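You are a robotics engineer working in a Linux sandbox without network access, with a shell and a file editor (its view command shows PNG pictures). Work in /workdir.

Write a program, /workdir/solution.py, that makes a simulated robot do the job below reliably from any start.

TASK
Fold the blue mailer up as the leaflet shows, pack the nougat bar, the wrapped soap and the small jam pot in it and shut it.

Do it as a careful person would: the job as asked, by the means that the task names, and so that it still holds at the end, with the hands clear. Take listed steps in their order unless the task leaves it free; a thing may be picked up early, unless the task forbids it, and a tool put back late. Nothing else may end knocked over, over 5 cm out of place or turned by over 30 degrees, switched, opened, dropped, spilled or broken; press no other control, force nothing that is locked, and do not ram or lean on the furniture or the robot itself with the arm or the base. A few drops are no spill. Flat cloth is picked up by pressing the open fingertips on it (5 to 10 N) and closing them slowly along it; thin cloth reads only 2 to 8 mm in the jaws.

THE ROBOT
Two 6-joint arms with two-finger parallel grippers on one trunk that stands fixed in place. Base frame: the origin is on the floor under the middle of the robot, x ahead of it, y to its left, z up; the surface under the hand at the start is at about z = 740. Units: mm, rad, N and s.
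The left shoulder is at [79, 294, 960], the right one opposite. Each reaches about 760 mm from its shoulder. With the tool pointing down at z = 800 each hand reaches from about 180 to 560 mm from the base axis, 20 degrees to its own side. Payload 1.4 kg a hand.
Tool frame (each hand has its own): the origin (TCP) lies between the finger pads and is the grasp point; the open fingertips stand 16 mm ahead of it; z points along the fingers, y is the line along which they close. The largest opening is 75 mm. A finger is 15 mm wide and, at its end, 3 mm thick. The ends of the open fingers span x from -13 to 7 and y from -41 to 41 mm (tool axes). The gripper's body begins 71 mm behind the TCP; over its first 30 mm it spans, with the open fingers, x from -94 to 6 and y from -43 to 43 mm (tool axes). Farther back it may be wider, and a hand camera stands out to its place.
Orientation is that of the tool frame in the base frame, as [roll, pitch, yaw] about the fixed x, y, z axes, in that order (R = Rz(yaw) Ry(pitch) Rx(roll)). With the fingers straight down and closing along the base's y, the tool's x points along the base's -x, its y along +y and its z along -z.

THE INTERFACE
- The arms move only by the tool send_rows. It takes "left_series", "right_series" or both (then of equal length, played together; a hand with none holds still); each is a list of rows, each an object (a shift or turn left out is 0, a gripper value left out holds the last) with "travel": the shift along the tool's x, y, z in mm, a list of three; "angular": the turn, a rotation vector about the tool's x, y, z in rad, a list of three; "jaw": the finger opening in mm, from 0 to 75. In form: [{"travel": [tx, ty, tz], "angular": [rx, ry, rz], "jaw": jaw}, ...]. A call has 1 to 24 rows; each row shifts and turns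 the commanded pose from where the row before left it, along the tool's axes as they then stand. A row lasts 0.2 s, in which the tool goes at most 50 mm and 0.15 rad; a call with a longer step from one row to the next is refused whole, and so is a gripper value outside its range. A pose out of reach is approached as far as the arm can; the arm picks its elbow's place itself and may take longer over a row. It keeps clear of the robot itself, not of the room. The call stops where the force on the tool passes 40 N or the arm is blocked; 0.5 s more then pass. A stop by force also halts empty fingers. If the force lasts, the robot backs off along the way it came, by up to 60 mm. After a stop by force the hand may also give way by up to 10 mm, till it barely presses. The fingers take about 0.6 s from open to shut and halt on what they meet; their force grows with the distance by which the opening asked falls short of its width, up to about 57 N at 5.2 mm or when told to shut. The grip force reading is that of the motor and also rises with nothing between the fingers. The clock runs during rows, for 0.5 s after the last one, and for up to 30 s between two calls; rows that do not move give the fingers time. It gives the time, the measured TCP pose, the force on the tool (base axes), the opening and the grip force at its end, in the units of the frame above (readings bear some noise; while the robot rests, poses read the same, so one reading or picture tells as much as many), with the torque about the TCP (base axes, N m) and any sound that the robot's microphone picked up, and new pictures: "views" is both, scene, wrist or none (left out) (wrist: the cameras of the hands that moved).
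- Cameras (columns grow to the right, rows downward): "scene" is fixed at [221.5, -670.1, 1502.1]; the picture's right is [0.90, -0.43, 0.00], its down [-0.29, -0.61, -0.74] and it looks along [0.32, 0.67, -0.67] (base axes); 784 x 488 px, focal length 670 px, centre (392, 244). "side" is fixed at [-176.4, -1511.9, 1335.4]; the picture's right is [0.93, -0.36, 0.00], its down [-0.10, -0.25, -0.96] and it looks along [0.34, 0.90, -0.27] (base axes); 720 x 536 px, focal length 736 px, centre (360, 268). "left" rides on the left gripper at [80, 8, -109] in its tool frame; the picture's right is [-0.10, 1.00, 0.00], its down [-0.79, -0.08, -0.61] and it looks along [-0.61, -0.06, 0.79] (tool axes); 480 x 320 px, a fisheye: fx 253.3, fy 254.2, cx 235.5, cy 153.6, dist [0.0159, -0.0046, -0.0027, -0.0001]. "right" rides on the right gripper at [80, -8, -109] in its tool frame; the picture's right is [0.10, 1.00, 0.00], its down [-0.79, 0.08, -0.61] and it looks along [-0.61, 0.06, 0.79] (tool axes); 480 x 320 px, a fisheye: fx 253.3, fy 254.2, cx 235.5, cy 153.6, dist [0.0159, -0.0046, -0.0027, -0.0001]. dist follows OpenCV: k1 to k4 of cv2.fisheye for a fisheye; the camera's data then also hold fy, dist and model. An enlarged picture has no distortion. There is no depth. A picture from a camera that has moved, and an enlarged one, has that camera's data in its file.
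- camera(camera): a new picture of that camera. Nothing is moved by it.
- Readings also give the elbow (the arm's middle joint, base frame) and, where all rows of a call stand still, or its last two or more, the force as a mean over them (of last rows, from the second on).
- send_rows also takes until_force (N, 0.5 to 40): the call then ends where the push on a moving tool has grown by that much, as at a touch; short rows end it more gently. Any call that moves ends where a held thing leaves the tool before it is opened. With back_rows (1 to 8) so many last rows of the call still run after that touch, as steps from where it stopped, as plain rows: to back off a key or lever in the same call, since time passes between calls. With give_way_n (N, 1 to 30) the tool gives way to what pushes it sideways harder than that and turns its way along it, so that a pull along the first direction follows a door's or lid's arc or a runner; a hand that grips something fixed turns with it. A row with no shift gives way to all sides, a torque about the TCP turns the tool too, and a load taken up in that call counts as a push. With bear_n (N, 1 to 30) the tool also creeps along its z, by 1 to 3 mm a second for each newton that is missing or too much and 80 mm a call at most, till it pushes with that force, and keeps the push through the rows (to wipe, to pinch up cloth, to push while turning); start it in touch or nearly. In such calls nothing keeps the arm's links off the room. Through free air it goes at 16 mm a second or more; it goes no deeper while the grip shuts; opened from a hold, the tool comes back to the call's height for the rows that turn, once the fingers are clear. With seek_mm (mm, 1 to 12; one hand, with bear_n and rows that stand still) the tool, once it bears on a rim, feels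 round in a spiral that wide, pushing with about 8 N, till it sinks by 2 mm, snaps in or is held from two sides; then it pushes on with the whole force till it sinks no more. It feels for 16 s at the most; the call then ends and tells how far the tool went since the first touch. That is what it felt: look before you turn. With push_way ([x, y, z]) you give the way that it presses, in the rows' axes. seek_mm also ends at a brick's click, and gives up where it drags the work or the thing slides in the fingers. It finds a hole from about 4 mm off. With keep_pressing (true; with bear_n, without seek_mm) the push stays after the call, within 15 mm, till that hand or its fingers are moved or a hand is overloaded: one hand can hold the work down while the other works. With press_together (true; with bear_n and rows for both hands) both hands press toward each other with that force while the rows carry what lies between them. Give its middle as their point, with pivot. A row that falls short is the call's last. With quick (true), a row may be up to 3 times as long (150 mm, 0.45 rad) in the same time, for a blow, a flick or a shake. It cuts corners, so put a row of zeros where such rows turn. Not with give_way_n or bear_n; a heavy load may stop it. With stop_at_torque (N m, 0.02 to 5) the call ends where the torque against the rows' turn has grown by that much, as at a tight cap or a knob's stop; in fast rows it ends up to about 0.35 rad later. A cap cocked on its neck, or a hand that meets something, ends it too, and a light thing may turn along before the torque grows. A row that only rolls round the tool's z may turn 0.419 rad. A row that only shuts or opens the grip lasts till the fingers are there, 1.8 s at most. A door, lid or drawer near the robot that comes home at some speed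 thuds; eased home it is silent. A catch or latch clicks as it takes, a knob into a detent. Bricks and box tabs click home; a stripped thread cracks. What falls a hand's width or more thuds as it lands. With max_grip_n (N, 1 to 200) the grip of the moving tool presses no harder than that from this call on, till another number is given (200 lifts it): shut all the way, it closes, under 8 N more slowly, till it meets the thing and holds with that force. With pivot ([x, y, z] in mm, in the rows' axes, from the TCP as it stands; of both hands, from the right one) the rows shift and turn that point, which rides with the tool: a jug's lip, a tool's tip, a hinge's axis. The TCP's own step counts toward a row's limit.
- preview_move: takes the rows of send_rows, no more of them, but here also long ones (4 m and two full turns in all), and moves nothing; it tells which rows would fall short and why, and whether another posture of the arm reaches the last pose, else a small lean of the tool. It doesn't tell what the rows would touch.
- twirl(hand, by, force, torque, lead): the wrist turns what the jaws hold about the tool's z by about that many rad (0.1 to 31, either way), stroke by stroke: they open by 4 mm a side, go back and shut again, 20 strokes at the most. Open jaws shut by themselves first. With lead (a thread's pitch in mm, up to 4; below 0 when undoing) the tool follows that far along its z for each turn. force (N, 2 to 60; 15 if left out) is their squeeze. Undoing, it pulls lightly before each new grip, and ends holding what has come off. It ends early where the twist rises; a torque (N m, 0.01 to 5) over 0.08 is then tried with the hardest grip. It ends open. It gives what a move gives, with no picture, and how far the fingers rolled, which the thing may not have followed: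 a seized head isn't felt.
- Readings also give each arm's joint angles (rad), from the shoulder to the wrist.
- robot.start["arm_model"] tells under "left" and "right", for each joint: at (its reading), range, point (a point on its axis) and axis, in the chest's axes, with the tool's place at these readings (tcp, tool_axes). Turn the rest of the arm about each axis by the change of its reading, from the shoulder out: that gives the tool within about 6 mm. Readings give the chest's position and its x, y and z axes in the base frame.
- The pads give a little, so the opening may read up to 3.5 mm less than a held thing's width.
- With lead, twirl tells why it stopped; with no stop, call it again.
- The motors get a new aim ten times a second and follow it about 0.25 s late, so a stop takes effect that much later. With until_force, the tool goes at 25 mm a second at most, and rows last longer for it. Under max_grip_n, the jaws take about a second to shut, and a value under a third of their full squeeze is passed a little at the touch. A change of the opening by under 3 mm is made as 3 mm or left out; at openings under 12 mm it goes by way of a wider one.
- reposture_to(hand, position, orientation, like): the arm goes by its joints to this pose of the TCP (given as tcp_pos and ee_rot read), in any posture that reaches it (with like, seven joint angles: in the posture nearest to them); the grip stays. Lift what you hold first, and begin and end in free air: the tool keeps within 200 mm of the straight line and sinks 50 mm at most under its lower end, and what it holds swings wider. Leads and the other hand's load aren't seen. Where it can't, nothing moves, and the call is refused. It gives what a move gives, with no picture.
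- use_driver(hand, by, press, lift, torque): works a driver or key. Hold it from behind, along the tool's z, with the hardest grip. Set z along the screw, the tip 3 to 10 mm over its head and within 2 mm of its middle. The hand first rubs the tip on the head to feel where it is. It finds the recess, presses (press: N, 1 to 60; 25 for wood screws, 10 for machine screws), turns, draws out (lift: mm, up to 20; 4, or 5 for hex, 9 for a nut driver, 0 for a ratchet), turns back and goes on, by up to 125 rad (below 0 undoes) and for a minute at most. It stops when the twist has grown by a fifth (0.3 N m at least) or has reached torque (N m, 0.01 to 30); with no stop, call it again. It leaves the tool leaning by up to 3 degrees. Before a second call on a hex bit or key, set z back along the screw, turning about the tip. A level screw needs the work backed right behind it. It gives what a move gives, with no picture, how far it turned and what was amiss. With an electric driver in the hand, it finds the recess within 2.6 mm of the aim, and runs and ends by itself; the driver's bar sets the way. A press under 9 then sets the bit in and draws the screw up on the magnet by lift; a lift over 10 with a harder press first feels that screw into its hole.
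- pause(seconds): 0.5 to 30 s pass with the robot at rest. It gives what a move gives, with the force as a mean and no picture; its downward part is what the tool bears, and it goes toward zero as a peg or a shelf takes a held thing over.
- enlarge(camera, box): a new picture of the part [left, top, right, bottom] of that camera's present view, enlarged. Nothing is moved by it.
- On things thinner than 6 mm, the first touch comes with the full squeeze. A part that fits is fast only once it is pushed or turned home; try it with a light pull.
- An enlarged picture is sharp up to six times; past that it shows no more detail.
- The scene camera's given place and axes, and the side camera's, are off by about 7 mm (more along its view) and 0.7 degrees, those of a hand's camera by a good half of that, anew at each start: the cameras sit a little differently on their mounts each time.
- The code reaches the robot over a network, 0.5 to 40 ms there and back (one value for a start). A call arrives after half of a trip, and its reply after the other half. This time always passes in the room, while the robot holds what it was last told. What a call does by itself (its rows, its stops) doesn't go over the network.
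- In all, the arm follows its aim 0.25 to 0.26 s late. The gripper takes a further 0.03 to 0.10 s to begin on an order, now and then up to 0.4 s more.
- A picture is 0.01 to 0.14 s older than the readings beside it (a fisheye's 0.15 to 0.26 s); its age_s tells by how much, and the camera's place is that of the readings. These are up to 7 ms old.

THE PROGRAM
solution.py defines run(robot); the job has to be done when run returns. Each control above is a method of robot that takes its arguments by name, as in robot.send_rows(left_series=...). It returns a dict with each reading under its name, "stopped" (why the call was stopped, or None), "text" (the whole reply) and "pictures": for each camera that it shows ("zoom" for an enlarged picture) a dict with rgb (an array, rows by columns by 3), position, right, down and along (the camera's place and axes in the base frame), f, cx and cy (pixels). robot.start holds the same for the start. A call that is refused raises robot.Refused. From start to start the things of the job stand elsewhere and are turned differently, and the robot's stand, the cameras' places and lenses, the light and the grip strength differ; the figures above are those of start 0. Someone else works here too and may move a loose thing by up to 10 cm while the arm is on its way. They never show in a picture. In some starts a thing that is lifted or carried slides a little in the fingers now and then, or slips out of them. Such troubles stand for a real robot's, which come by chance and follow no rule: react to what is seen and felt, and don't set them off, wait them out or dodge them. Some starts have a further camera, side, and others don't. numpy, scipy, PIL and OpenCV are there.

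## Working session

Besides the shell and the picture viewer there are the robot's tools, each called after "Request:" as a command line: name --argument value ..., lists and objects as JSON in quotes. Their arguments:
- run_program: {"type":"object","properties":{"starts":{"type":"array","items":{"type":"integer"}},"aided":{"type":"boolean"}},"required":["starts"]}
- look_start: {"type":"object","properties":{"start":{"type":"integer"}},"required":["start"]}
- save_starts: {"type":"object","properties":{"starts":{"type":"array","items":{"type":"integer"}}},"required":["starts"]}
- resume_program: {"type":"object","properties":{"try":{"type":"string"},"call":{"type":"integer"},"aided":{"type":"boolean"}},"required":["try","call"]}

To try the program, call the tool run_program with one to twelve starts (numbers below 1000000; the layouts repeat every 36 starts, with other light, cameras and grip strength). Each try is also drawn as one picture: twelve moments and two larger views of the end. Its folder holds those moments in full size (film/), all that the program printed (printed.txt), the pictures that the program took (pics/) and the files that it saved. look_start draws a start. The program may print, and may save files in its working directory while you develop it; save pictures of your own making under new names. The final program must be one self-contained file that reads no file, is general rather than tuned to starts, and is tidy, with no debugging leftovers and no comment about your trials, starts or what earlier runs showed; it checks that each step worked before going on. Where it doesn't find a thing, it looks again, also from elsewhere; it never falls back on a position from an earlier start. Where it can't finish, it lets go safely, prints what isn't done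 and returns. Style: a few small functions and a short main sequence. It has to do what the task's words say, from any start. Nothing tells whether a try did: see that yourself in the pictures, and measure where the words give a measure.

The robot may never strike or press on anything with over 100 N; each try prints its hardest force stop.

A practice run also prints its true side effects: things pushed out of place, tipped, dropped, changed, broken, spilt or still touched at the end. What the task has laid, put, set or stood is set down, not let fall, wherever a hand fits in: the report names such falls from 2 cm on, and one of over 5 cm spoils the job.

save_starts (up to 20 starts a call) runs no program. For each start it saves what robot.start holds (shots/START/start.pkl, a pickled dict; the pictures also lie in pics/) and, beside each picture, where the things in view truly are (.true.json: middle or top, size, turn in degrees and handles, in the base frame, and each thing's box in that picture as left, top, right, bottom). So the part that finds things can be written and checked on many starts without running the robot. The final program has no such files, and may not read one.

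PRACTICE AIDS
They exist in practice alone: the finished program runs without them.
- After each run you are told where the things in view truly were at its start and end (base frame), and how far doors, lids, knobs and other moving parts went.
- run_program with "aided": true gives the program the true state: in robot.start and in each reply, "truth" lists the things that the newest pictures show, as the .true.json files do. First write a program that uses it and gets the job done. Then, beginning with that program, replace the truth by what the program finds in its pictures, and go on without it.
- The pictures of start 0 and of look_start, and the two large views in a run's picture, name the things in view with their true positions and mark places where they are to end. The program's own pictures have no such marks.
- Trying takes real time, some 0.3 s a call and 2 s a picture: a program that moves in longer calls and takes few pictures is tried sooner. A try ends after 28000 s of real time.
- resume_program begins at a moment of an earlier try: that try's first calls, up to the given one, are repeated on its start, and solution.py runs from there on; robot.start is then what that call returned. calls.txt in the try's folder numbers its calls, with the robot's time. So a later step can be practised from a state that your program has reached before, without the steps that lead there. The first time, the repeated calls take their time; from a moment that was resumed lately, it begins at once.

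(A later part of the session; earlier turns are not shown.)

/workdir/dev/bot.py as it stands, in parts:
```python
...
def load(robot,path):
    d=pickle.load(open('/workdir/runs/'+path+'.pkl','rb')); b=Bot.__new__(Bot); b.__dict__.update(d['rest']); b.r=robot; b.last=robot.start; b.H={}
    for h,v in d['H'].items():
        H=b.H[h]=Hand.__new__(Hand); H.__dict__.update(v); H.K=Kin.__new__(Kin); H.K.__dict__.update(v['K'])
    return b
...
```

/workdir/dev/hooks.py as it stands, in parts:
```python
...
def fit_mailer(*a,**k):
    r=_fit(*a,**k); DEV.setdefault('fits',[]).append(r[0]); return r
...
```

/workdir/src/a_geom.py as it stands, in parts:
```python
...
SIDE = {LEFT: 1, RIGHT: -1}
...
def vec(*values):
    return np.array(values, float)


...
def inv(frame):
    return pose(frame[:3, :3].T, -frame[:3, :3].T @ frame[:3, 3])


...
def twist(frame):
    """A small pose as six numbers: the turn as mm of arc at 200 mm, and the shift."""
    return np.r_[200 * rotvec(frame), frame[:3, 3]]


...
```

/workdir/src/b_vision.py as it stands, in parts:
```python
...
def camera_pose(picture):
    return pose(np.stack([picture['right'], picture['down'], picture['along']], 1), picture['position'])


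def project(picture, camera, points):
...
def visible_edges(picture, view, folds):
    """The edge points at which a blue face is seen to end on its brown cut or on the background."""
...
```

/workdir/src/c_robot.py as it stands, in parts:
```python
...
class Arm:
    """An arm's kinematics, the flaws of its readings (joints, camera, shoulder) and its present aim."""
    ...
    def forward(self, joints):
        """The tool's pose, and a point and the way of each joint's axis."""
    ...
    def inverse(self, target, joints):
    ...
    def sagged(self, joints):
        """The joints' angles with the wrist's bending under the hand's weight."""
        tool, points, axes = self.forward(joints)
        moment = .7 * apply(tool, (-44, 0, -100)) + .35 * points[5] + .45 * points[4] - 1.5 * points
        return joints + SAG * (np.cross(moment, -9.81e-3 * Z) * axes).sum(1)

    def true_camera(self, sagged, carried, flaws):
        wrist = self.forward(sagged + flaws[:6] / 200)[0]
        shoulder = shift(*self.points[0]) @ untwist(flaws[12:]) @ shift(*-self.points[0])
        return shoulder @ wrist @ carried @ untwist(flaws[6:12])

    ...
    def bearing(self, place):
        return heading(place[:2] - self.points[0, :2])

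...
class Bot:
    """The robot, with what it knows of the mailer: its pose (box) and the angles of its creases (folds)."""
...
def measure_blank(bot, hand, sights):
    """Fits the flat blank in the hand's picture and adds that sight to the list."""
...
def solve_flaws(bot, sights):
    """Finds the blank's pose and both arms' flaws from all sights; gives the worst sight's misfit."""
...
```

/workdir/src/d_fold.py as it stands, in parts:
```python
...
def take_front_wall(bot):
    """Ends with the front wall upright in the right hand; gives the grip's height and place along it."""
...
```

```bash
cd /workdir; ls runs/051_start1 | head -80 | tr '\n' ' '; sed -n 28,34p runs/051_start1/calls.txt | cut -c1-400; grep -h -i "tip" runs/02[3-4]*/log.txt | head; grep -n "def go" -A62 dev/bot.py | head -120
```

```text
calls.txt crease_walls.pkl film film.png fold_ears_left.pkl fold_ears_right.pkl lay_down.pkl log.txt look001.pkl look002.pkl look003.pkl look004.pkl look005.pkl look006.pkl look007.pkl look008.pkl look009.pkl look010.pkl look011.pkl look012.pkl look013.pkl look014.pkl look015.pkl look016.pkl pics pinch_ears.pkl press_ears.pkl printed.txt s001.png s002.png s003.png s004.png s005.png s006.png s007.png s008.png s009.png s010.png s011.png s012.png s013.png s014.png s015.png s016.png s017.png solution.py take_front_wall.pkl 28 38.3 s send_rows
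29 38.4 s camera
30 40.9 s send_rows
31 40.9 s camera
32 45.1 s send_rows
33 46.6 s send_rows
34 46.6 s camera
92:    def go(s,h,*Ts,jaw=None,push=(0,0,0),**kw): return s.run({h:list(Ts) or [s.aim(h)]},{} if jaw is None else {h:jaw},push={h:s.B()[:3,:3]@push if s.box is not None else push},**kw)
93-    def B(s): return s.box if s.box.ndim==2 else box_T(*s.box)
94-    def cam(s,h,r): return s.H[h].cam(joints(r,h),read=cam_T(r['pictures'][h]))
95-    def observe_flat(s,h,r):
96-        c=r['pictures'][h]; T=s.cam(h,r); box=s.box
97-        if sum(o[0]==h for o in s.obs)<2: box=find_blank([(c,T)],s.box[2]+D(np.arange(-10,10.1,2)),s.box)[1:]
98-        fit=fit_flat(c,inv(box_T(*box))@T)
99-        if fit is None: log('no fit',h); return False
100-        q=joints(r,h); cov=np.linalg.inv(fit[1])*.4+np.diag([.6]*3+[.7]*3)**2
101-        s.obs.append((h,q,cam_T(c),s.H[h].sag(q),fit[0],np.linalg.cholesky(np.linalg.inv(cov)).T))
102-        def res(X,raw=False):
103-            out=[]; Bi=inv(box_T(X[0],X[1],X[2]/200))
104-            for h,q,rd,sg,M,W in s.obs:
105-                E=inv(M)@Bi@s.H[h].cam(q,X[3:21] if h=='left' else X[21:],rd,sg); e=np.r_[200*logm(E[:3,:3]),E[:3,3]]; out+=list(e if raw else W@e)
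106-            return np.array(out) if raw else np.r_[out,X[3:]/np.tile(CAL_SD,2)]
107-        X=np.r_[s.box[:2],s.box[2]*200,s.H['left'].x,s.H['right'].x]; e0=res(X,True)[-6:]
108-        X,_=gn(res,X,2); s.box=vec(X[0],X[1],X[2]/200); s.H['left'].x=X[3:21]; s.H['right'].x=X[21:]
109-        log('  cal',h,'pre',e0,'post',res(X,True)[-6:],'box',s.box[:2],round(deg(s.box[2]),2)); return True
110-def tool_R(az,lean=0,side=0,roll=0): return Rz(az)@Ry(-D(lean))@Rx(D(side))@Rz(D(roll))@DOWN
111-def calibrate(b):
112-    st=b.r.start; sc,*box=find_blank([(c,cam_T(c)) for c in st['pictures'].values()],D(np.arange(-70,71,3))); b.box=np.array(box); log('blank',sc,box)
113-    for h in('left','right'): b.observe_flat(h,st)
114-    for h,o in(('right','left'),('left','right')):
115-        H=b.H[h]; b.go(o,T_(DOWN,[270,-H.side*330,960])); c=ap(b.B(),[30,0,0]); d=c[:2]-H.K.pt[0][:2]; az=np.arctan2(d[1],d[0])
116-        for lean,side,roll,z in((10,0,0,170),(10,20,70,120),(35,0,60,130),(40,-15,-10,90),(30,10,-70,130),(0,-20,-70,110),(0,0,0,70)):
117-            for extra in range(0,60,5):
118-                R=tool_R(az,lean+extra,side,roll); T=T_(R,c+[0,0,z]-R@[0,0,1]*[1,1,0]*z)
119-                if H.K.ik(T,H.q)[1]<1: break
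120-            b.go(h,T); r=b.go(h,views='wrist'); b.observe_flat(h,r)
121-        z=b.r.enlarge(camera=h,box=[150,90,330,170])['pictures']['zoom']; b.n+=1
122-        H.shift=tip_shift(z,inv(read_T(r,h))@cam_T(z),r[h+'_grip_width'])
123-        b.go(h,T_(DOWN,[290,H.side*250,950]))
124-def save(b,name):
125-    pickle.dump({'H':{h:dict(H.__dict__,K=dict(H.K.__dict__)) for h,H in b.H.items()},'rest':{k:v for k,v in b.__dict__.items() if k not in('r','H','last','obs')}},open(name+'.pkl','wb')); log('SAVED',name,'at call',b.n)
126-def load(robot,path):
127-    d=pickle.load(open('/workdir/runs/'+path+'.pkl','rb')); b=Bot.__new__(Bot); b.__dict__.update(d['rest']); b.r=robot; b.last=robot.start; b.H={}
128-    for h,v in d['H'].items():
129-        H=b.H[h]=Hand.__new__(Hand); H.__dict__.update(v); H.K=Kin.__new__(Kin); H.K.__dict__.update(v['K'])
130-    return b
131-def truth(r):
132-    sh=lambda n:''.join(w[0] for w in n.split()[2:])
133-    return ' '.join(f"{sh(t['name'])}={t['now']:.0f}" for t in r.get('truth',[]) if 'now' in t and abs(t['now'])>.5)+' '+' '.join(f"{t['name'][:6]}{t['centre']} yaw{t['yaw']} tilt{t['tilt']}" for t in r.get('truth',[]) if t['name']=='blue mailer')
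134-def snap(b,cam='side',half=170,at=(0,0,40)):
135-    c=b.cams[cam]; P=ap(b.B(),at); u,v=project(c,ap(inv(cam_T(c)),P)); k=half*c['f']/norm(P-c['position']); H,W=c['rgb'].shape[:2]
136-    r=b.r.enlarge(camera=cam,box=[max(0,int(u-k*W/H)),max(0,int(v-k)),min(W,int(u+k*W/H)),min(H,int(v+k))]); b.n+=1
137-    b.k=getattr(b,'k',0)+1; cv2.imwrite(f's{b.k:03d}.png',r['pictures']['zoom']['rgb'][...,::-1]); log('   SNAP',b.k,truth(r)); return r
```

```bash
cd /workdir; sed -n 1,91p dev/bot.py | cut -c1-260; python3 - <<'E'
import pickle,numpy as np
np.set_printoptions(precision=4,suppress=True,linewidth=200)
for f in('take_front_wall','press_ears'):
    A,rest,n,e=pickle.load(open(f'runs/051_start1/{f}.pkl','rb'))
    for h,a in A.items():
        print(h,n,'flaws',a['flaws'].round(1)); 
        for k in('sent','goal','mount'): R=a[k][:3,:3]; print(k,abs(R@R.T-np.eye(3)).max())
E
```

```text
LOG=open('log.txt','w')
def log(*a): print(*a,file=LOG,flush=True)
GIVE=1/np.array([200,280,240,20,14,10.])+D(np.array([0,.06,0,.46,.3,0]))
REC=[]
SAG=D(np.array([0,.06,0,.46,.3,0])); 
CAL_SD=np.r_[200*D(np.array([.5,.7,.7,3,2,4])),[200*D(.3)]*3,[6]*3,[200*D(.4)]*3,[10]*3]
TIP=vec(5,1.5,13.6)
class Hand:
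    def __init__(s,start,h):
        s.h=h; s.side=1 if h=='left' else -1; s.K=Kin(start,h); s.cmd=read_T(start,h); s.q=joints(start,h); s.jaw=75
        s.mount=inv(s.cmd)@cam_T(start['pictures'][h]); s.x=np.zeros(18); s.shift=np.zeros(3)
    def sag(s,q):
        T,P,A=s.K.fk(q,True); g=ap(T,[-44,0,-100])*.7+P[5]*.35+P[4]*.45
        return SAG*np.array([np.cross(g-1.5*P[i],[0,0,-9.81e-3])@A[i] for i in range(6)])
    def cam(s,q,x=None,read=None,sag=None):
        x=s.x if x is None else x
        T=s.K.fk(q+x[:6]/200+(s.sag(q) if sag is None else sag))
        T=T@s.mount if read is None else T@inv(s.K.fk(q))@read
        return about(s.K.pt[0],x[12:15]/200)@T_(None,x[15:])@nudge(T,x[6:12])
    def tool_of(s,C): return C@inv(s.mount)@T_(None,s.shift)
    def true(s,r): return s.tool_of(s.cam(joints(r,s.h),read=read_T(r,s.h)@s.mount))
    def loaded(s,C,q,f):
        if not f.any(): return C
        T,P,A=s.K.fk(q,True); tau=np.cross(A,ap(T,[0,0,16])-P)@f/1000
        return s.K.fk(q+tau*GIVE)@inv(T)@C
    def solve(s,T,q):
        C=T
        for _ in range(3):
            q,e=s.K.ik(C,q); C=T@inv(s.tool_of(s.cam(q)))@s.K.fk(q)
        return C,q,e
def tip_shift(c,T,jaw):
    f=smooth(c,1.); b=blueness(f); found=[]
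    P=np.array([[TIP[0],sg*(jaw/2+TIP[1]),TIP[2]] for sg in(-1,1)])
    for u,v in project(c,ap(inv(T),P)).astype(int):
        x0,y0=max(0,u-55),max(0,v-55); w=b[y0:v+75,x0:u+55]
        m=cv2.morphologyEx((w<.55*np.median(w[:12])).astype('u1'),cv2.MORPH_OPEN,np.ones((3,3),'u1'))
        lab=cv2.connectedComponents(m)[1]; ids=lab[-1][lab[-1]>0]
        if not len(ids): return None
        ys,xs=np.nonzero(lab==np.bincount(ids).argmax()); top=ys.min()
        found.append([x0+xs[ys<top+5].mean()+.5,y0+top])
    res=lambda x:(project(c,ap(inv(T),P+x))-found).ravel()
    x,_=gn(res,np.zeros(3)); log('  tips',x,res(x))
    return x if abs(res(x)).max()<3 and norm(x)<14 else None
def steps(A,B,step,turn): E=inv(A)@B; return max(1,int(np.ceil(max(norm(E[:3,3])/step,norm(logm(E[:3,:3]))/turn))))
def between(A,B,n): w=logm(A[:3,:3].T@B[:3,:3]); return [T_(A[:3,:3]@rv(w*i/n),A[:3,3]+(B-A)[:3,3]*i/n) for i in range(1,n+1)]
class Bot:
    def __init__(s,robot):
        s.r=robot; s.last=robot.start; s.H={h:Hand(robot.start,h) for h in('left','right')}; s.obs=[]; s.box=None; s.n=0; s.cams=robot.start['pictures']
    def pose(s,h): return s.H[h].true(s.last)
    def aim(s,h):
        H=s.H[h]
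        if getattr(H,'goal',None) is not None: return H.goal
        q,_=H.K.ik(H.cmd,H.q); return H.tool_of(H.cam(q))
    def run(s,paths,jaw={},step=40,turn=.12,push={},**kw):
        """paths: hand -> list of true poses (same length); played together"""
        cur={h:s.aim(h) for h in paths}; seq={h:[] for h in paths}; js={h:[] for h in jaw}
        for k in range(len(next(iter(paths.values())))):
            n=2 if k==0 and any(norm(getattr(s.H[h],'push',0)-np.array(push.get(h,0)))>1 for h in paths) else 1
            for h in paths:
                E=inv(cur[h])@paths[h][k]; n=max(n,int(np.ceil(max(norm(E[:3,3])/step,norm(logm(E[:3,:3]))/turn))))
            for h in paths:
                A,B=cur[h],paths[h][k]; w=logm(A[:3,:3].T@B[:3,:3])
                seq[h]+=[T_(A[:3,:3]@rv(w*i/n),A[:3,3]+(B-A)[:3,3]*i/n) for i in range(1,n+1)]; cur[h]=B
                if h in jaw: js[h]+=list(np.linspace(jaw[h][max(k-1,0)],jaw[h][k],n+1)[1:]) if np.ndim(jaw[h]) else [jaw[h]]*n
        N=len(seq[h]); F0={h:getattr(s.H[h],'push',np.zeros(3)) for h in paths}
        for h in paths: s.H[h].push=np.array(push.get(h,np.zeros(3)),float)
        rows={h:[] for h in paths}
        for i in range(N):
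            C={}
            for h in paths:
                H=s.H[h]; T=H.goal=seq[h][i]; c,H.q,e=H.solve(T,H.q); C[h]=H.loaded(c,H.q,F0[h]+(H.push-F0[h])*min(1,(i+1)/min(N,3)))
                if e>2: log('  unreachable',h,T[:3,3],round(e,1),H.q)
            n=max(steps(s.H[h].cmd,C[h],49,.145) for h in paths)
            for h in paths:
                H=s.H[h]
                for T in between(H.cmd,C[h],n):
                    E=inv(H.cmd)@T; H.cmd=T; rows[h].append({'travel':E[:3,3].tolist(),'angular':logm(E[:3,:3]).tolist(),**({'jaw':float(js[h][i])} if h in jaw else {})})
        N=len(rows[h])
        for i in range(0,N,24):
            s.last=s.r.send_rows(**{h+'_series':rows[h][i:i+24] for h in paths},**(kw if i+24>=N else {k:v for k,v in kw.items() if k!='views'})); s.n+=1
            extra=[l for l in s.last['text'].split('\n') if not any(k in l for k in('clock','tcp_pos','ee_rot','_force','mean force','_torque','grip_width','joint angles','elbow','allow a turn','chest','stops so far'))]
            if extra: log('   TEXT',extra)
            if s.last['stopped'] or 'out of reach' in s.last['text']:
                for h in(s.H if s.last['stopped'] else paths): s.H[h].cmd=read_T(s.last,h); s.H[h].q=joints(s.last,h); s.H[h].goal=None; s.H[h].push=np.zeros(3)
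                break
        for h in paths:
            if h in jaw: s.H[h].jaw=js[h][-1]
            REC.append((h,s.H[h].K.ik(s.H[h].cmd,s.H[h].q)[0],joints(s.last,h),s.last[h+'_contact_force'],s.last[h+'_wrist_torque'],s.last['stopped'])); pickle.dump(REC,open('rec.pkl','wb'))
            M=s.pose(h); B=inv(s.B()) if s.box is not None else np.eye(4)
            log(s.n,h[0],s.last['clock'],'to',ap(B@cur[h],[0,0,16])+[0,0,TH/2],'err',B[:3,:3]@(M-cur[h])[:3,3],'F',B[:3,:3]@s.last[h+'_contact_force'],'w',s.last[h+'_grip_width'],s.last['stopped'] or '',s.last.get('sound',''),'|',truth(s.last) if h==list(paths
        return s.last
left 70 flaws [-0.6  2.8 -1.7  3.5  1.6 -8.  -0.4 -0.2 -0.1  2.7 -2.8 -5.   1.4 -2.4  0.4  5.2  1.6  1.5]
sent 1.4432899320127035e-15
goal 0.0
mount 0.0001165561085718636
right 70 flaws [ -0.1  -0.2  -0.6  -6.4  -2.1  -0.5  -0.1  -0.7  -0.5  -1.8  -1.5 -12.3  -0.9  -1.8  -0.1  -5.2  -1.6   1. ]
sent 6.6227156308748545e-16
goal 0.0
mount 0.00010195676209837141
left 123 flaws [-0.6  2.8 -1.7  3.5  1.6 -8.  -0.4 -0.2 -0.1  2.7 -2.8 -5.   1.4 -2.4  0.4  5.2  1.6  1.5]
sent 3.219646771412954e-15
goal 0.00017948947067414345
mount 0.0001165561085718636
right 123 flaws [ -0.1  -0.2  -0.6  -6.4  -2.1  -0.5  -0.1  -0.7  -0.5  -1.8  -1.5 -12.3  -0.9  -1.8  -0.1  -5.2  -1.6   1. ]
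sent 1.3322676295501878e-15
goal 2.220446049250313e-16
mount 0.00010195676209837141
```

```bash
cd /workdir; cat dev/dry.py | head -50; python3 - <<'E'
import pickle,numpy as np,glob
exec(''.join(open(f).read() for f in sorted(glob.glob('src/[a-g]_*.py'))))
np.set_printoptions(precision=2,suppress=True,linewidth=200)
for f in('take_front_wall','lay_down','press_ears'):
    A,rest,n,e=pickle.load(open(f'runs/051_start1/{f}.pkl','rb'))
    for h,d in A.items():
        a=Arm.__new__(Arm); a.__dict__.update(d)
        print(h,n,a.joints,twist(inv(a.sent)@a.forward(a.joints)[0]))
print(a.limits)
E
ls runs/051_start1/pics | head -50 | tr '\n' ' '
```

```text
import pickle,sys,glob
for f in sorted(glob.glob('/workdir/src/[a-f]_*.py')): exec(open(f).read())
np.set_printoptions(precision=1,suppress=True,linewidth=200)
class Fake:
    def __init__(s,i): s.start=pickle.load(open(f'/workdir/shots/{i}/start.pkl','rb'))
WORST={}; ROWS=[0]
def send(self,hand,ticks,options,again=2):
    arm=self.arms[hand]; q=getattr(arm,'fq',arm.rest); f=sys._getframe(2); f=f.f_back if f.f_code.co_name=='move' else f; key=(f.f_code.co_name,f.f_lineno,hand[0])
    for T,w in ticks:
        q,e=arm.inverse(T,q); m=abs(q[:,None]-arm.limits).min(1); room=min(apply(T,(0,0,-240))[0]-125,(T@arm.mount)[0,3]-170)
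        WORST[key]=min(WORST.get(key,(9,)),(round(m.min()-e/50,2),f'q{m.argmin()+1}'),(round(room/150,2),'body'))
    arm.fq=q; arm.sent=T; ROWS[0]+=len(ticks)*.2+.7; self.clicks+=1
class Any(float):
    __lt__=__gt__=lambda a,b:True
Bot.send=send; Bot.opening=lambda s,h:Any(68); Bot.measured=lambda s,h:s.arms[h].goal
def look(s,h,loose={},**k):
    for n in loose: s.folds.setdefault(n,0)
    return True
Bot.look=look
LAY=pickle.load(open('/workdir/tmp/lay2.pkl','rb'))
def fresh(i):
    b=Bot(Fake(i)); m=LAY[i]['blue mailer']; b.box=on_table(*m[0][:2],m[1]+90); WORST.clear(); ROWS[0]=0; b.park(LEFT); b.park(RIGHT); return b
def bad(lim=.12): return [(k,v) for k,v in WORST.items() if v[0]<lim]
left 70 [-0.08  2.06  0.03  1.54  1.57 -0.05] [   3.24   99.81    0.15 -112.86    5.65  392.31]
right 70 [-0.11  0.02  1.87  1.29  1.57 -0.11] [ 0. -0.  0.  0. -0.  0.]
left 105 [-0.09  2.06  0.03  1.54  1.56 -0.06] [   6.83   99.58   -0.84 -112.56   10.52  392.18]
right 105 [ 0.45 -0.44  2.19  0.8   1.1  -1.15] [ 0.  0. -0. -0.  0.  0.]
left 123 [0.84 2.06 0.03 1.54 1.44 1.5 ] [-272.03   19.01  -33.11   25.39  395.88  -14.74]
right 123 [-0.21  0.3   2.31  0.57  1.14 -1.57] [ 2.07 -5.67 -0.51 -6.31 -2.91 -2.55]
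[[-2.58  3.02]
 [-1.54  2.06]
 [ 0.03  3.05]
 [-1.54  1.54]
 [ 0.03  3.11]
 [-2.06  2.06]]
000_left.json 000_left.png 000_right.json 000_right.png 000_scene.json 000_scene.png 000_side.json 000_side.png 001_left.json 001_left.png 002_right.json 002_right.png 005_right.json 005_right.png 008_right.json 008_right.png 010_right.json 010_right.png 013_right.json 013_right.png 015_right.json 015_right.png 018_right.json 018_right.png 020_right.json 020_right.png 021_zoom.json 021_zoom.png 025_left.json 025_left.png 028_left.json 028_left.png 030_left.json 030_left.png 033_left.json 033_left.png 035_left.json 035_left.png 038_left.json 038_left.png 042_left.json 042_left.png 043_right.json 043_right.png 044_left.json 044_left.png 045_right.json 045_right.png 048_right.json 048_right.png 
```

```bash
cd /workdir; cat > tmp/c1.py <<'E'
import pickle,numpy as np,glob,json,sys
exec(''.join(open(f).read() for f in sorted(glob.glob('src/[a-g]_*.py'))))
np.set_printoptions(precision=2,suppress=True,linewidth=200)
d=sys.argv[1]
A,rest,n,e=pickle.load(open(f'{d}/take_front_wall.pkl','rb'))
b=Bot.__new__(Bot); b.__dict__.update(rest); b.arms={}
for h,x in A.items(): a=b.arms[h]=Arm.__new__(Arm); a.__dict__.update(x); a.flaws=np.zeros(18)
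sights=[]; ims=[]
for f in sorted(glob.glob(d+'/pics/*.json'))[4:24]:
    h=f[:-5].split('_')[-1]
    if h not in SIDE: continue
    p=json.load(open(f)); p['rgb']=cv2.imread(f[:-4]+'png')[...,::-1].copy(); a=b.arms[h]
    T=camera_pose(p)@inv(a.mount); q,m=a.inverse(T,vec(-np.radians(a.bearing(T[:3,3])),1,1.2,.5,1.57,0))
    b.reply={h+'_joint angles':np.insert(q,2,0)}; b.photograph=lambda h:(p,a.true_camera(a.sagged(q),a.mount,a.flaws))
    k=len(sights); measure_blank(b,h,sights)
    if len(sights)==k: print('none');continue
    s=sights[-1]; pre=twist(inv(b.box@s[3])@a.true_camera(s[1],s[2],a.flaws)); r=solve_flaws(b,sights)
    cnt=fit_mailer(p,s[3],{},np.full(6,100),{})[0]
    print(f[-14:],q,'pre',pre.round(1),round(r,1),cnt,visible_edges(p,s[3],{})[1].sum())
    im=cv2.resize(p['rgb'][...,::-1],None,fx=1.5,fy=1.5); P,seen=visible_edges(p,s[3],{})
    for u,v in project(p,s[3],P[seen])*1.5: cv2.circle(im,(int(u),int(v)),1,(0,255,0),-1)
    ims.append(im)
    if r>5: break
cv2.imwrite('tmp/a.png',np.hstack(ims[-2:]))
E
python3 tmp/c1.py runs/051_start1
```

```text
/001_left.json [0.46 0.16 1.47 1.51 1.57 0.46] pre [-1.4  1.5 -7.9 -9.4 -2.4  5.8] 0.1 256 329
002_right.json [0.52 0.24 1.57 1.32 1.57 0.52] pre [ 6.9 -6.6  4.2  8.3 -4.7  8. ] 0.1 256 299
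005_right.json [0.5  0.38 1.67 0.94 1.57 0.04] pre [ 0.9 -0.7  0.1  2.2  2.6  0.2] 0.8 215 235
008_right.json [ 0.36  0.39  1.85  0.8   1.2  -1.34] pre [ 0.3 -0.5 -0.3  6.3  3.5  1. ] 0.9 191 210
010_right.json [ 0.7  -0.08  2.53  0.12  1.68 -0.87] pre [ 1.5 -1.1  0.6 -0.5  2.3  1.2] 1.2 174 196
013_right.json [ 0.72  0.13  2.49 -0.09  1.96  0.36] pre [ 0.7  0.  -0.1  0.1  1.5  1.1] 1.5 233 269
015_right.json [0.15 0.1  2.35 0.28 1.23 0.9 ] pre [-0.1 -1.2 -0.4  2.1 -0.6  0.2] 1.6 184 237
018_right.json [0.62 0.61 1.56 1.04 1.92 1.34] pre [-0.1  0.6 -0.1 -1.1  0.9  0.3] 1.5 214 254
020_right.json [0.51 0.78 1.47 0.92 1.57 0.01] pre [ 0.   0.6  0.2 -0.5  0.1 -0.5] 1.5 172 247
/025_left.json [0.9  0.82 0.94 1.09 1.56 0.05] pre [-0.7 -0.9 -1.8 -5.4  3.6 -2.6] 1.5 206 234
/028_left.json [1.03 0.97 0.84 1.17 1.92 1.4 ] pre [ 0.8 -0.9 -0.6  0.1  2.4 -0.3] 1.5 210 255
/030_left.json [0.81 0.39 1.94 0.18 1.5  1.02] pre [-0.9  0.2  0.2 -1.8  0.9 -1.6] 1.6 192 234
/033_left.json [ 0.78  0.53  1.89  0.02  1.21 -0.22] pre [-0.2 -0.2 -0.4  0.7  0.9 -0.6] 2.0 229 243
/035_left.json [ 1.14  0.51  1.75  0.37  1.83 -0.95] pre [ 0.1  0.1 -1.  -1.4  3.5  1.2] 2.2 163 197
/038_left.json [ 0.81  1.21  0.42  1.44  1.2  -1.27] pre [-2.9  3.5  6.4  3.7  7.  -2.9] 10.2 173 207
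```

View /workdir/tmp/a.png

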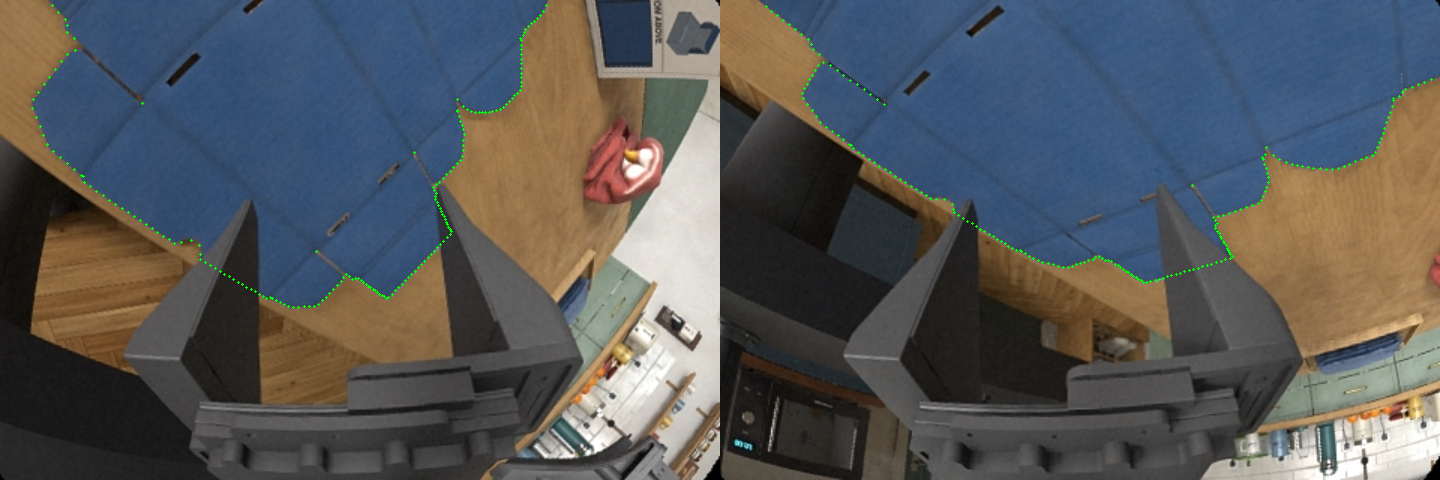

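```bash
cd /workdir; for r in 027 028 029; do d=$(ls -d runs/${r}_*); echo "== $d"; sed -n '/^def run/,$p' $d/solution.py | cut -c1-240; done; tr -s ' ' < runs/029_start1/log.txt | cut -c1-200 | head -30
```

```text
== runs/027_start1
def run(robot):
    b=load(robot,'026_start1/air'); r=tsync(b,'side'); phi=ang(r,'front wall')
    W=b.W; hinge=W@T_(None,[-56.5,0,0]); base=lambda be:hinge@T_(Ry(-D(be)))@T_(None,[56.5,0,0])
    d=tcentre(r)+[*b.toff[:2],0]-base(phi-62)[:3,3]; log('d',d,W[:3,:3].T@d); hinge=T_(None,d)@hinge
    G=lambda v:at(facing(-V,-U),END,(88,v,0)); h='left'; b0=phi-62
    b.go(h,base(b0)@G(200),jaw=70); keep(b,'air'); b.go(h,base(b0)@G(100),step=25); b.go(h,base(b0)@G(98),base(b0)@G(100),jaw=0,step=1)
    S=lambda:snap(b,half=230,at=(0,60,230)); S(); b.hinge=hinge; b.b0=b0; save(b,'both')
    b.go(h,*[base(be)@G(100) for be in np.linspace(b0,30,9)[1:]]); 
    b.go(h,*[base(be)@G(100) for be in np.linspace(30,85,9)[1:]]); S()
    b.go(h,*[base(be)@G(100) for be in np.linspace(85,0,12)[1:]]); 
    for a0,a1 in((0,90),(90,125),(125,160),(160,85)):
        b.go(h,*[base(0)@panel('back',back=a)@G(100) for a in np.linspace(a0,a1,abs(a1-a0)//7+1)[1:]]); S()
    b.go(h,jaw=60); b.go(h,base(0)@panel('back',back=85)@G(190)); S(); save(b,'walls')
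== runs/028_start1
def run(robot):
    b=load(robot,'027_start1/walls'); tsync(b,'side'); h='right'; v=-25; W=b.W
    b.go('left',T_(DOWN,[280,330,1000]))
    A=lambda a:panel('front',front=a)@wall_grip(24,v)
    for a in(62,90,120,90,62,40,62): b.go(h,W@A(a),W@A(a),W@A(a),turn=.08); log('a',a)
    b.box=vec(425,-180,D(-10))
    b.go(h,T_(None,[0,0,150])@b.B()@A(62),T_(None,[0,0,40])@b.B()@A(70),T_(None,[0,0,6])@b.B()@A(80),step=20); b.go(h,jaw=40); b.go(h,T_(None,[0,0,60])@b.aim(h)); tsync(b); snap(b)
== runs/029_start1
def run(robot):
    b=load(robot,'027_start1/both'); r=tsync(b,'side'); hinge=b.hinge; b0=b.b0
    base=lambda be:hinge@T_(Ry(-D(be)))@T_(None,[56.5,0,0]); G=lambda v:at(facing(-V,-U),END,(88,v,0)); h='left'
    S=lambda:snap(b,half=230,at=(0,60,230))
    def front(a0,a1): b.go(h,*[base(be-62)@G(100) for be in np.linspace(a0,a1,abs(a1-a0)//7+2)[1:]])
    def back(a0,a1,f): b.go(h,*[base(f-62)@panel('back',back=a)@G(100) for a in np.linspace(a0,a1,abs(a1-a0)//7+2)[1:]])
    front(30,145); front(145,160); front(160,15)
    back(0,140,15); back(140,160,15); S(); back(160,175,15); back(175,190,15); S(); back(190,90,15)
    b.go(h,*[base(f-62)@panel('back',back=90)@G(100) for f in(30,45,60)])
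    b.go(h,jaw=60); b.go(h,base(0)@panel('back',back=85)@G(190)); save(b,'walls')
    h='right'; v=-25; A=lambda a:panel('front',front=a)@wall_grip(30,v)
    b.go('left',T_(DOWN,[280,330,1000])); b.box=vec(425,-180,D(-25))
    b.go(h,T_(None,[0,0,150])@b.B()@A(62),T_(None,[0,0,40])@b.B()@A(70),T_(None,[0,0,2])@b.B()@A(88),step=20); b.go(h,jaw=40); b.go(h,T_(None,[0,0,60])@b.aim(h)); tsync(b); save(b,'down'); snap(b)
 T lbe=-1 fw=30 bw=1 blue m[335.0, -44.0, 947.0] yaw-71.0 tilt47
72 l 112.2 to [-29.8 -17.6 405.5] err [ 8.2 0.5 -1.9] F [ 6.3 -3.1 3.8] w 2.2 | lbe=1 fw=138 low=-1 rfe=-3 row=-1 bw=6 lfe=-3 blue m[320.0, -101.0, 1018.0] yaw-68.0 tilt80
73 l 113.9 to [-67.1 -18.4 405.2] err [20.5 1. -0.2] F [ 6.3 -2.5 1.8] w 2.2 | lbe=4 fw=144 low=-1 rfe=-14 row=-1 bw=18 lfe=-14 blue m[311.0, -102.0, 1019.0] yaw-67.0 tilt85
74 l 118.7 to [ 46.8 125.7 203.6] err [ 2.6 -2.8 2.2] F [ 1.8 -4.9 0.8] w 2.2 | lbe=-2 fw=14 low=-1 rfe=-4 bw=3 row=-1 l=8 lfe=-4 blue m[327.0, -42.0, 938.0] yaw-71.0 tilt58
75 l 123.5 to [ 25.5 95.4 246.1] err [ 1. -1.4 0.7] F [ 5. -3.7 3.5] w 2.2 | lbe=-1 fw=22 low=-4 rfe=-4 l=1 bw=134 lfe=-4 blue m[324.0, -43.0, 938.0] yaw-68.0 tilt52
76 l 124.8 to [ 15.3 96.5 244.1] err [ 8.3 -9. 11.9] F [-0.6 -3.7 1.3] w 2.2 | lbe=-1 fw=41 low=-6 lwt=-1 l=1 rfe=-4 tf=1 bw=138 blue m[327.0, -47.0, 944.0] yaw-66.0 tilt38
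 SNAP 5 lbe=-1 fw=41 low=-6 lwt=-1 l=1 rfe=-4 tf=1 bw=138 blue m[327.0, -47.0, 944.0] yaw-66.0 tilt38
78 l 126.0 to [ 8.5 98.6 240.9] err [ 10.4 -16.3 23. ] F [ 5.4 -7.8 7.1] w 2.2 | lbe=-2 fw=57 low=-5 lwt=-1 l=-1 rfe=-4 tf=1 lfe=-4 blue m[327.0, -52.0, 950.0] yaw-66.0 tilt29
79 l 127.1 to [ 3. 101.7 236.3] err [ 10. -20.8 32.2] F [ 3.8 -8.8 7. ] w 2.4 | lbe=-4 fw=71 low=-4 lwt=-1 l=-16 rfe=-4 lfe=-4 tf=-2 blue m[328.0, -56.0, 957.0] yaw-65.0 tilt22
 SNAP 6 lbe=-5 fw=71 low=-4 lwt=-1 l=-16 rfe=-4 lfe=-4 tf=-2 blue m[328.0, -56.0, 957.0] yaw-65.0 tilt22
81 l 130.8 to [ 48.9 101.4 238.3] err [ 4.8 2.2 -4.9] F [-1.4 1.4 -2.7] w 2.2 | lbe=6 fw=28 low=-2 lwt=-1 rfe=-4 bw=82 row=-1 lfe=-4 l=-2 blue m[326.0, -39.0, 938.0] yaw-70.0 tilt46
82 l 133.1 to [ 65.1 51.2 310.6] err [ 2.4 -2.2 1.4] F [-0.8 2.4 -3. ] w 2.2 | lbe=4 fw=73 low=-2 lwt=-1 rfe=-4 bw=80 lfe=-4 row=-1 l=-2 blue m[349.0, -59.0, 974.0] yaw-74.0 tilt30
83 l 134.2 to [ 65.1 51.2 310.6] err [ 0.8 -1.7 0.1] F [ 0.9 -0.4 -0.1] w 60.5 | fw=27 rfe=-4 lbe=1 low=-2 lwt=-1 lfe=-4 row=-1 bw=67 l=-2 blue m[338.0, -50.0, 935.0] yaw-75.0 tilt46
84 l 135.4 to [ 65. 122.7 365.3] err [ 1.1 -0.4 -2.2] F [-3.6 0. -3. ] w 60.5 | fw=27 rfe=-4 lwt=-1 low=-2 row=-1 lfe=-4 lbe=1 bw=67 blue m[338.0, -50.0, 935.0] yaw-75.0 tilt46
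SAVED walls at call 84
85 l 138.4 to [ 64.7 371.6 244. ] err [ 1.2 -0.2 -0.8] F [-1.7 0.4 0.6] w 60.5 | fw=27 rfe=-4 row=-1 lfe=-4 bw=67 low=-2 rbe=-1 lwt=-1 blue m[338.0, -50.0, 935.0] yaw-75.0 tilt46
86 r 142.4 to [-57.5 -26.5 33.2] err [4.1 4.7 1.6] F [-3.1 -4.2 5.3] w 2.4 | fw=86 rfe=-4 row=-1 bw=66 lfe=-4 rbe=-1 low=1 l=-2 blue m[433.0, -181.0, 742.0] yaw-117.0 tilt1
87 r 143.3 to [-57.5 -26.5 33.2] err [1.7 0.1 0.2] F [-0.1 -1.5 1.6] w 39.6 | fw=62 rfe=-4 bw=66 lfe=-4 rbe=-1 low=1 l=-2 blue m[434.0, -182.0, 742.0] yaw-116.0 tilt0
88 r 144.2 to [-57.5 -26.5 93.2] err [ 0.5 -1.3 -2.4] F [ 1.8 2.7 -1.9] w 39.6 | fw=57 rfe=-4 bw=67 lfe=-4 l=-2 rbe=-1 low=1 blue m[434.0, -183.0, 741.0] yaw-116.0 tilt0
 T fw=57 rfe=-4 bw=67 lfe=-4 l=-2 rbe=-1 low=1 blue m[434.0, -183.0, 741.0] yaw-116.0 tilt0
SAVED down at call 89
 SNAP 7 fw=57 rfe=-4 bw=67 lfe=-4 l=-2 rbe=-1 low=1 blue m[434.0, -183.0, 741.0] yaw-116.0 tilt0
```

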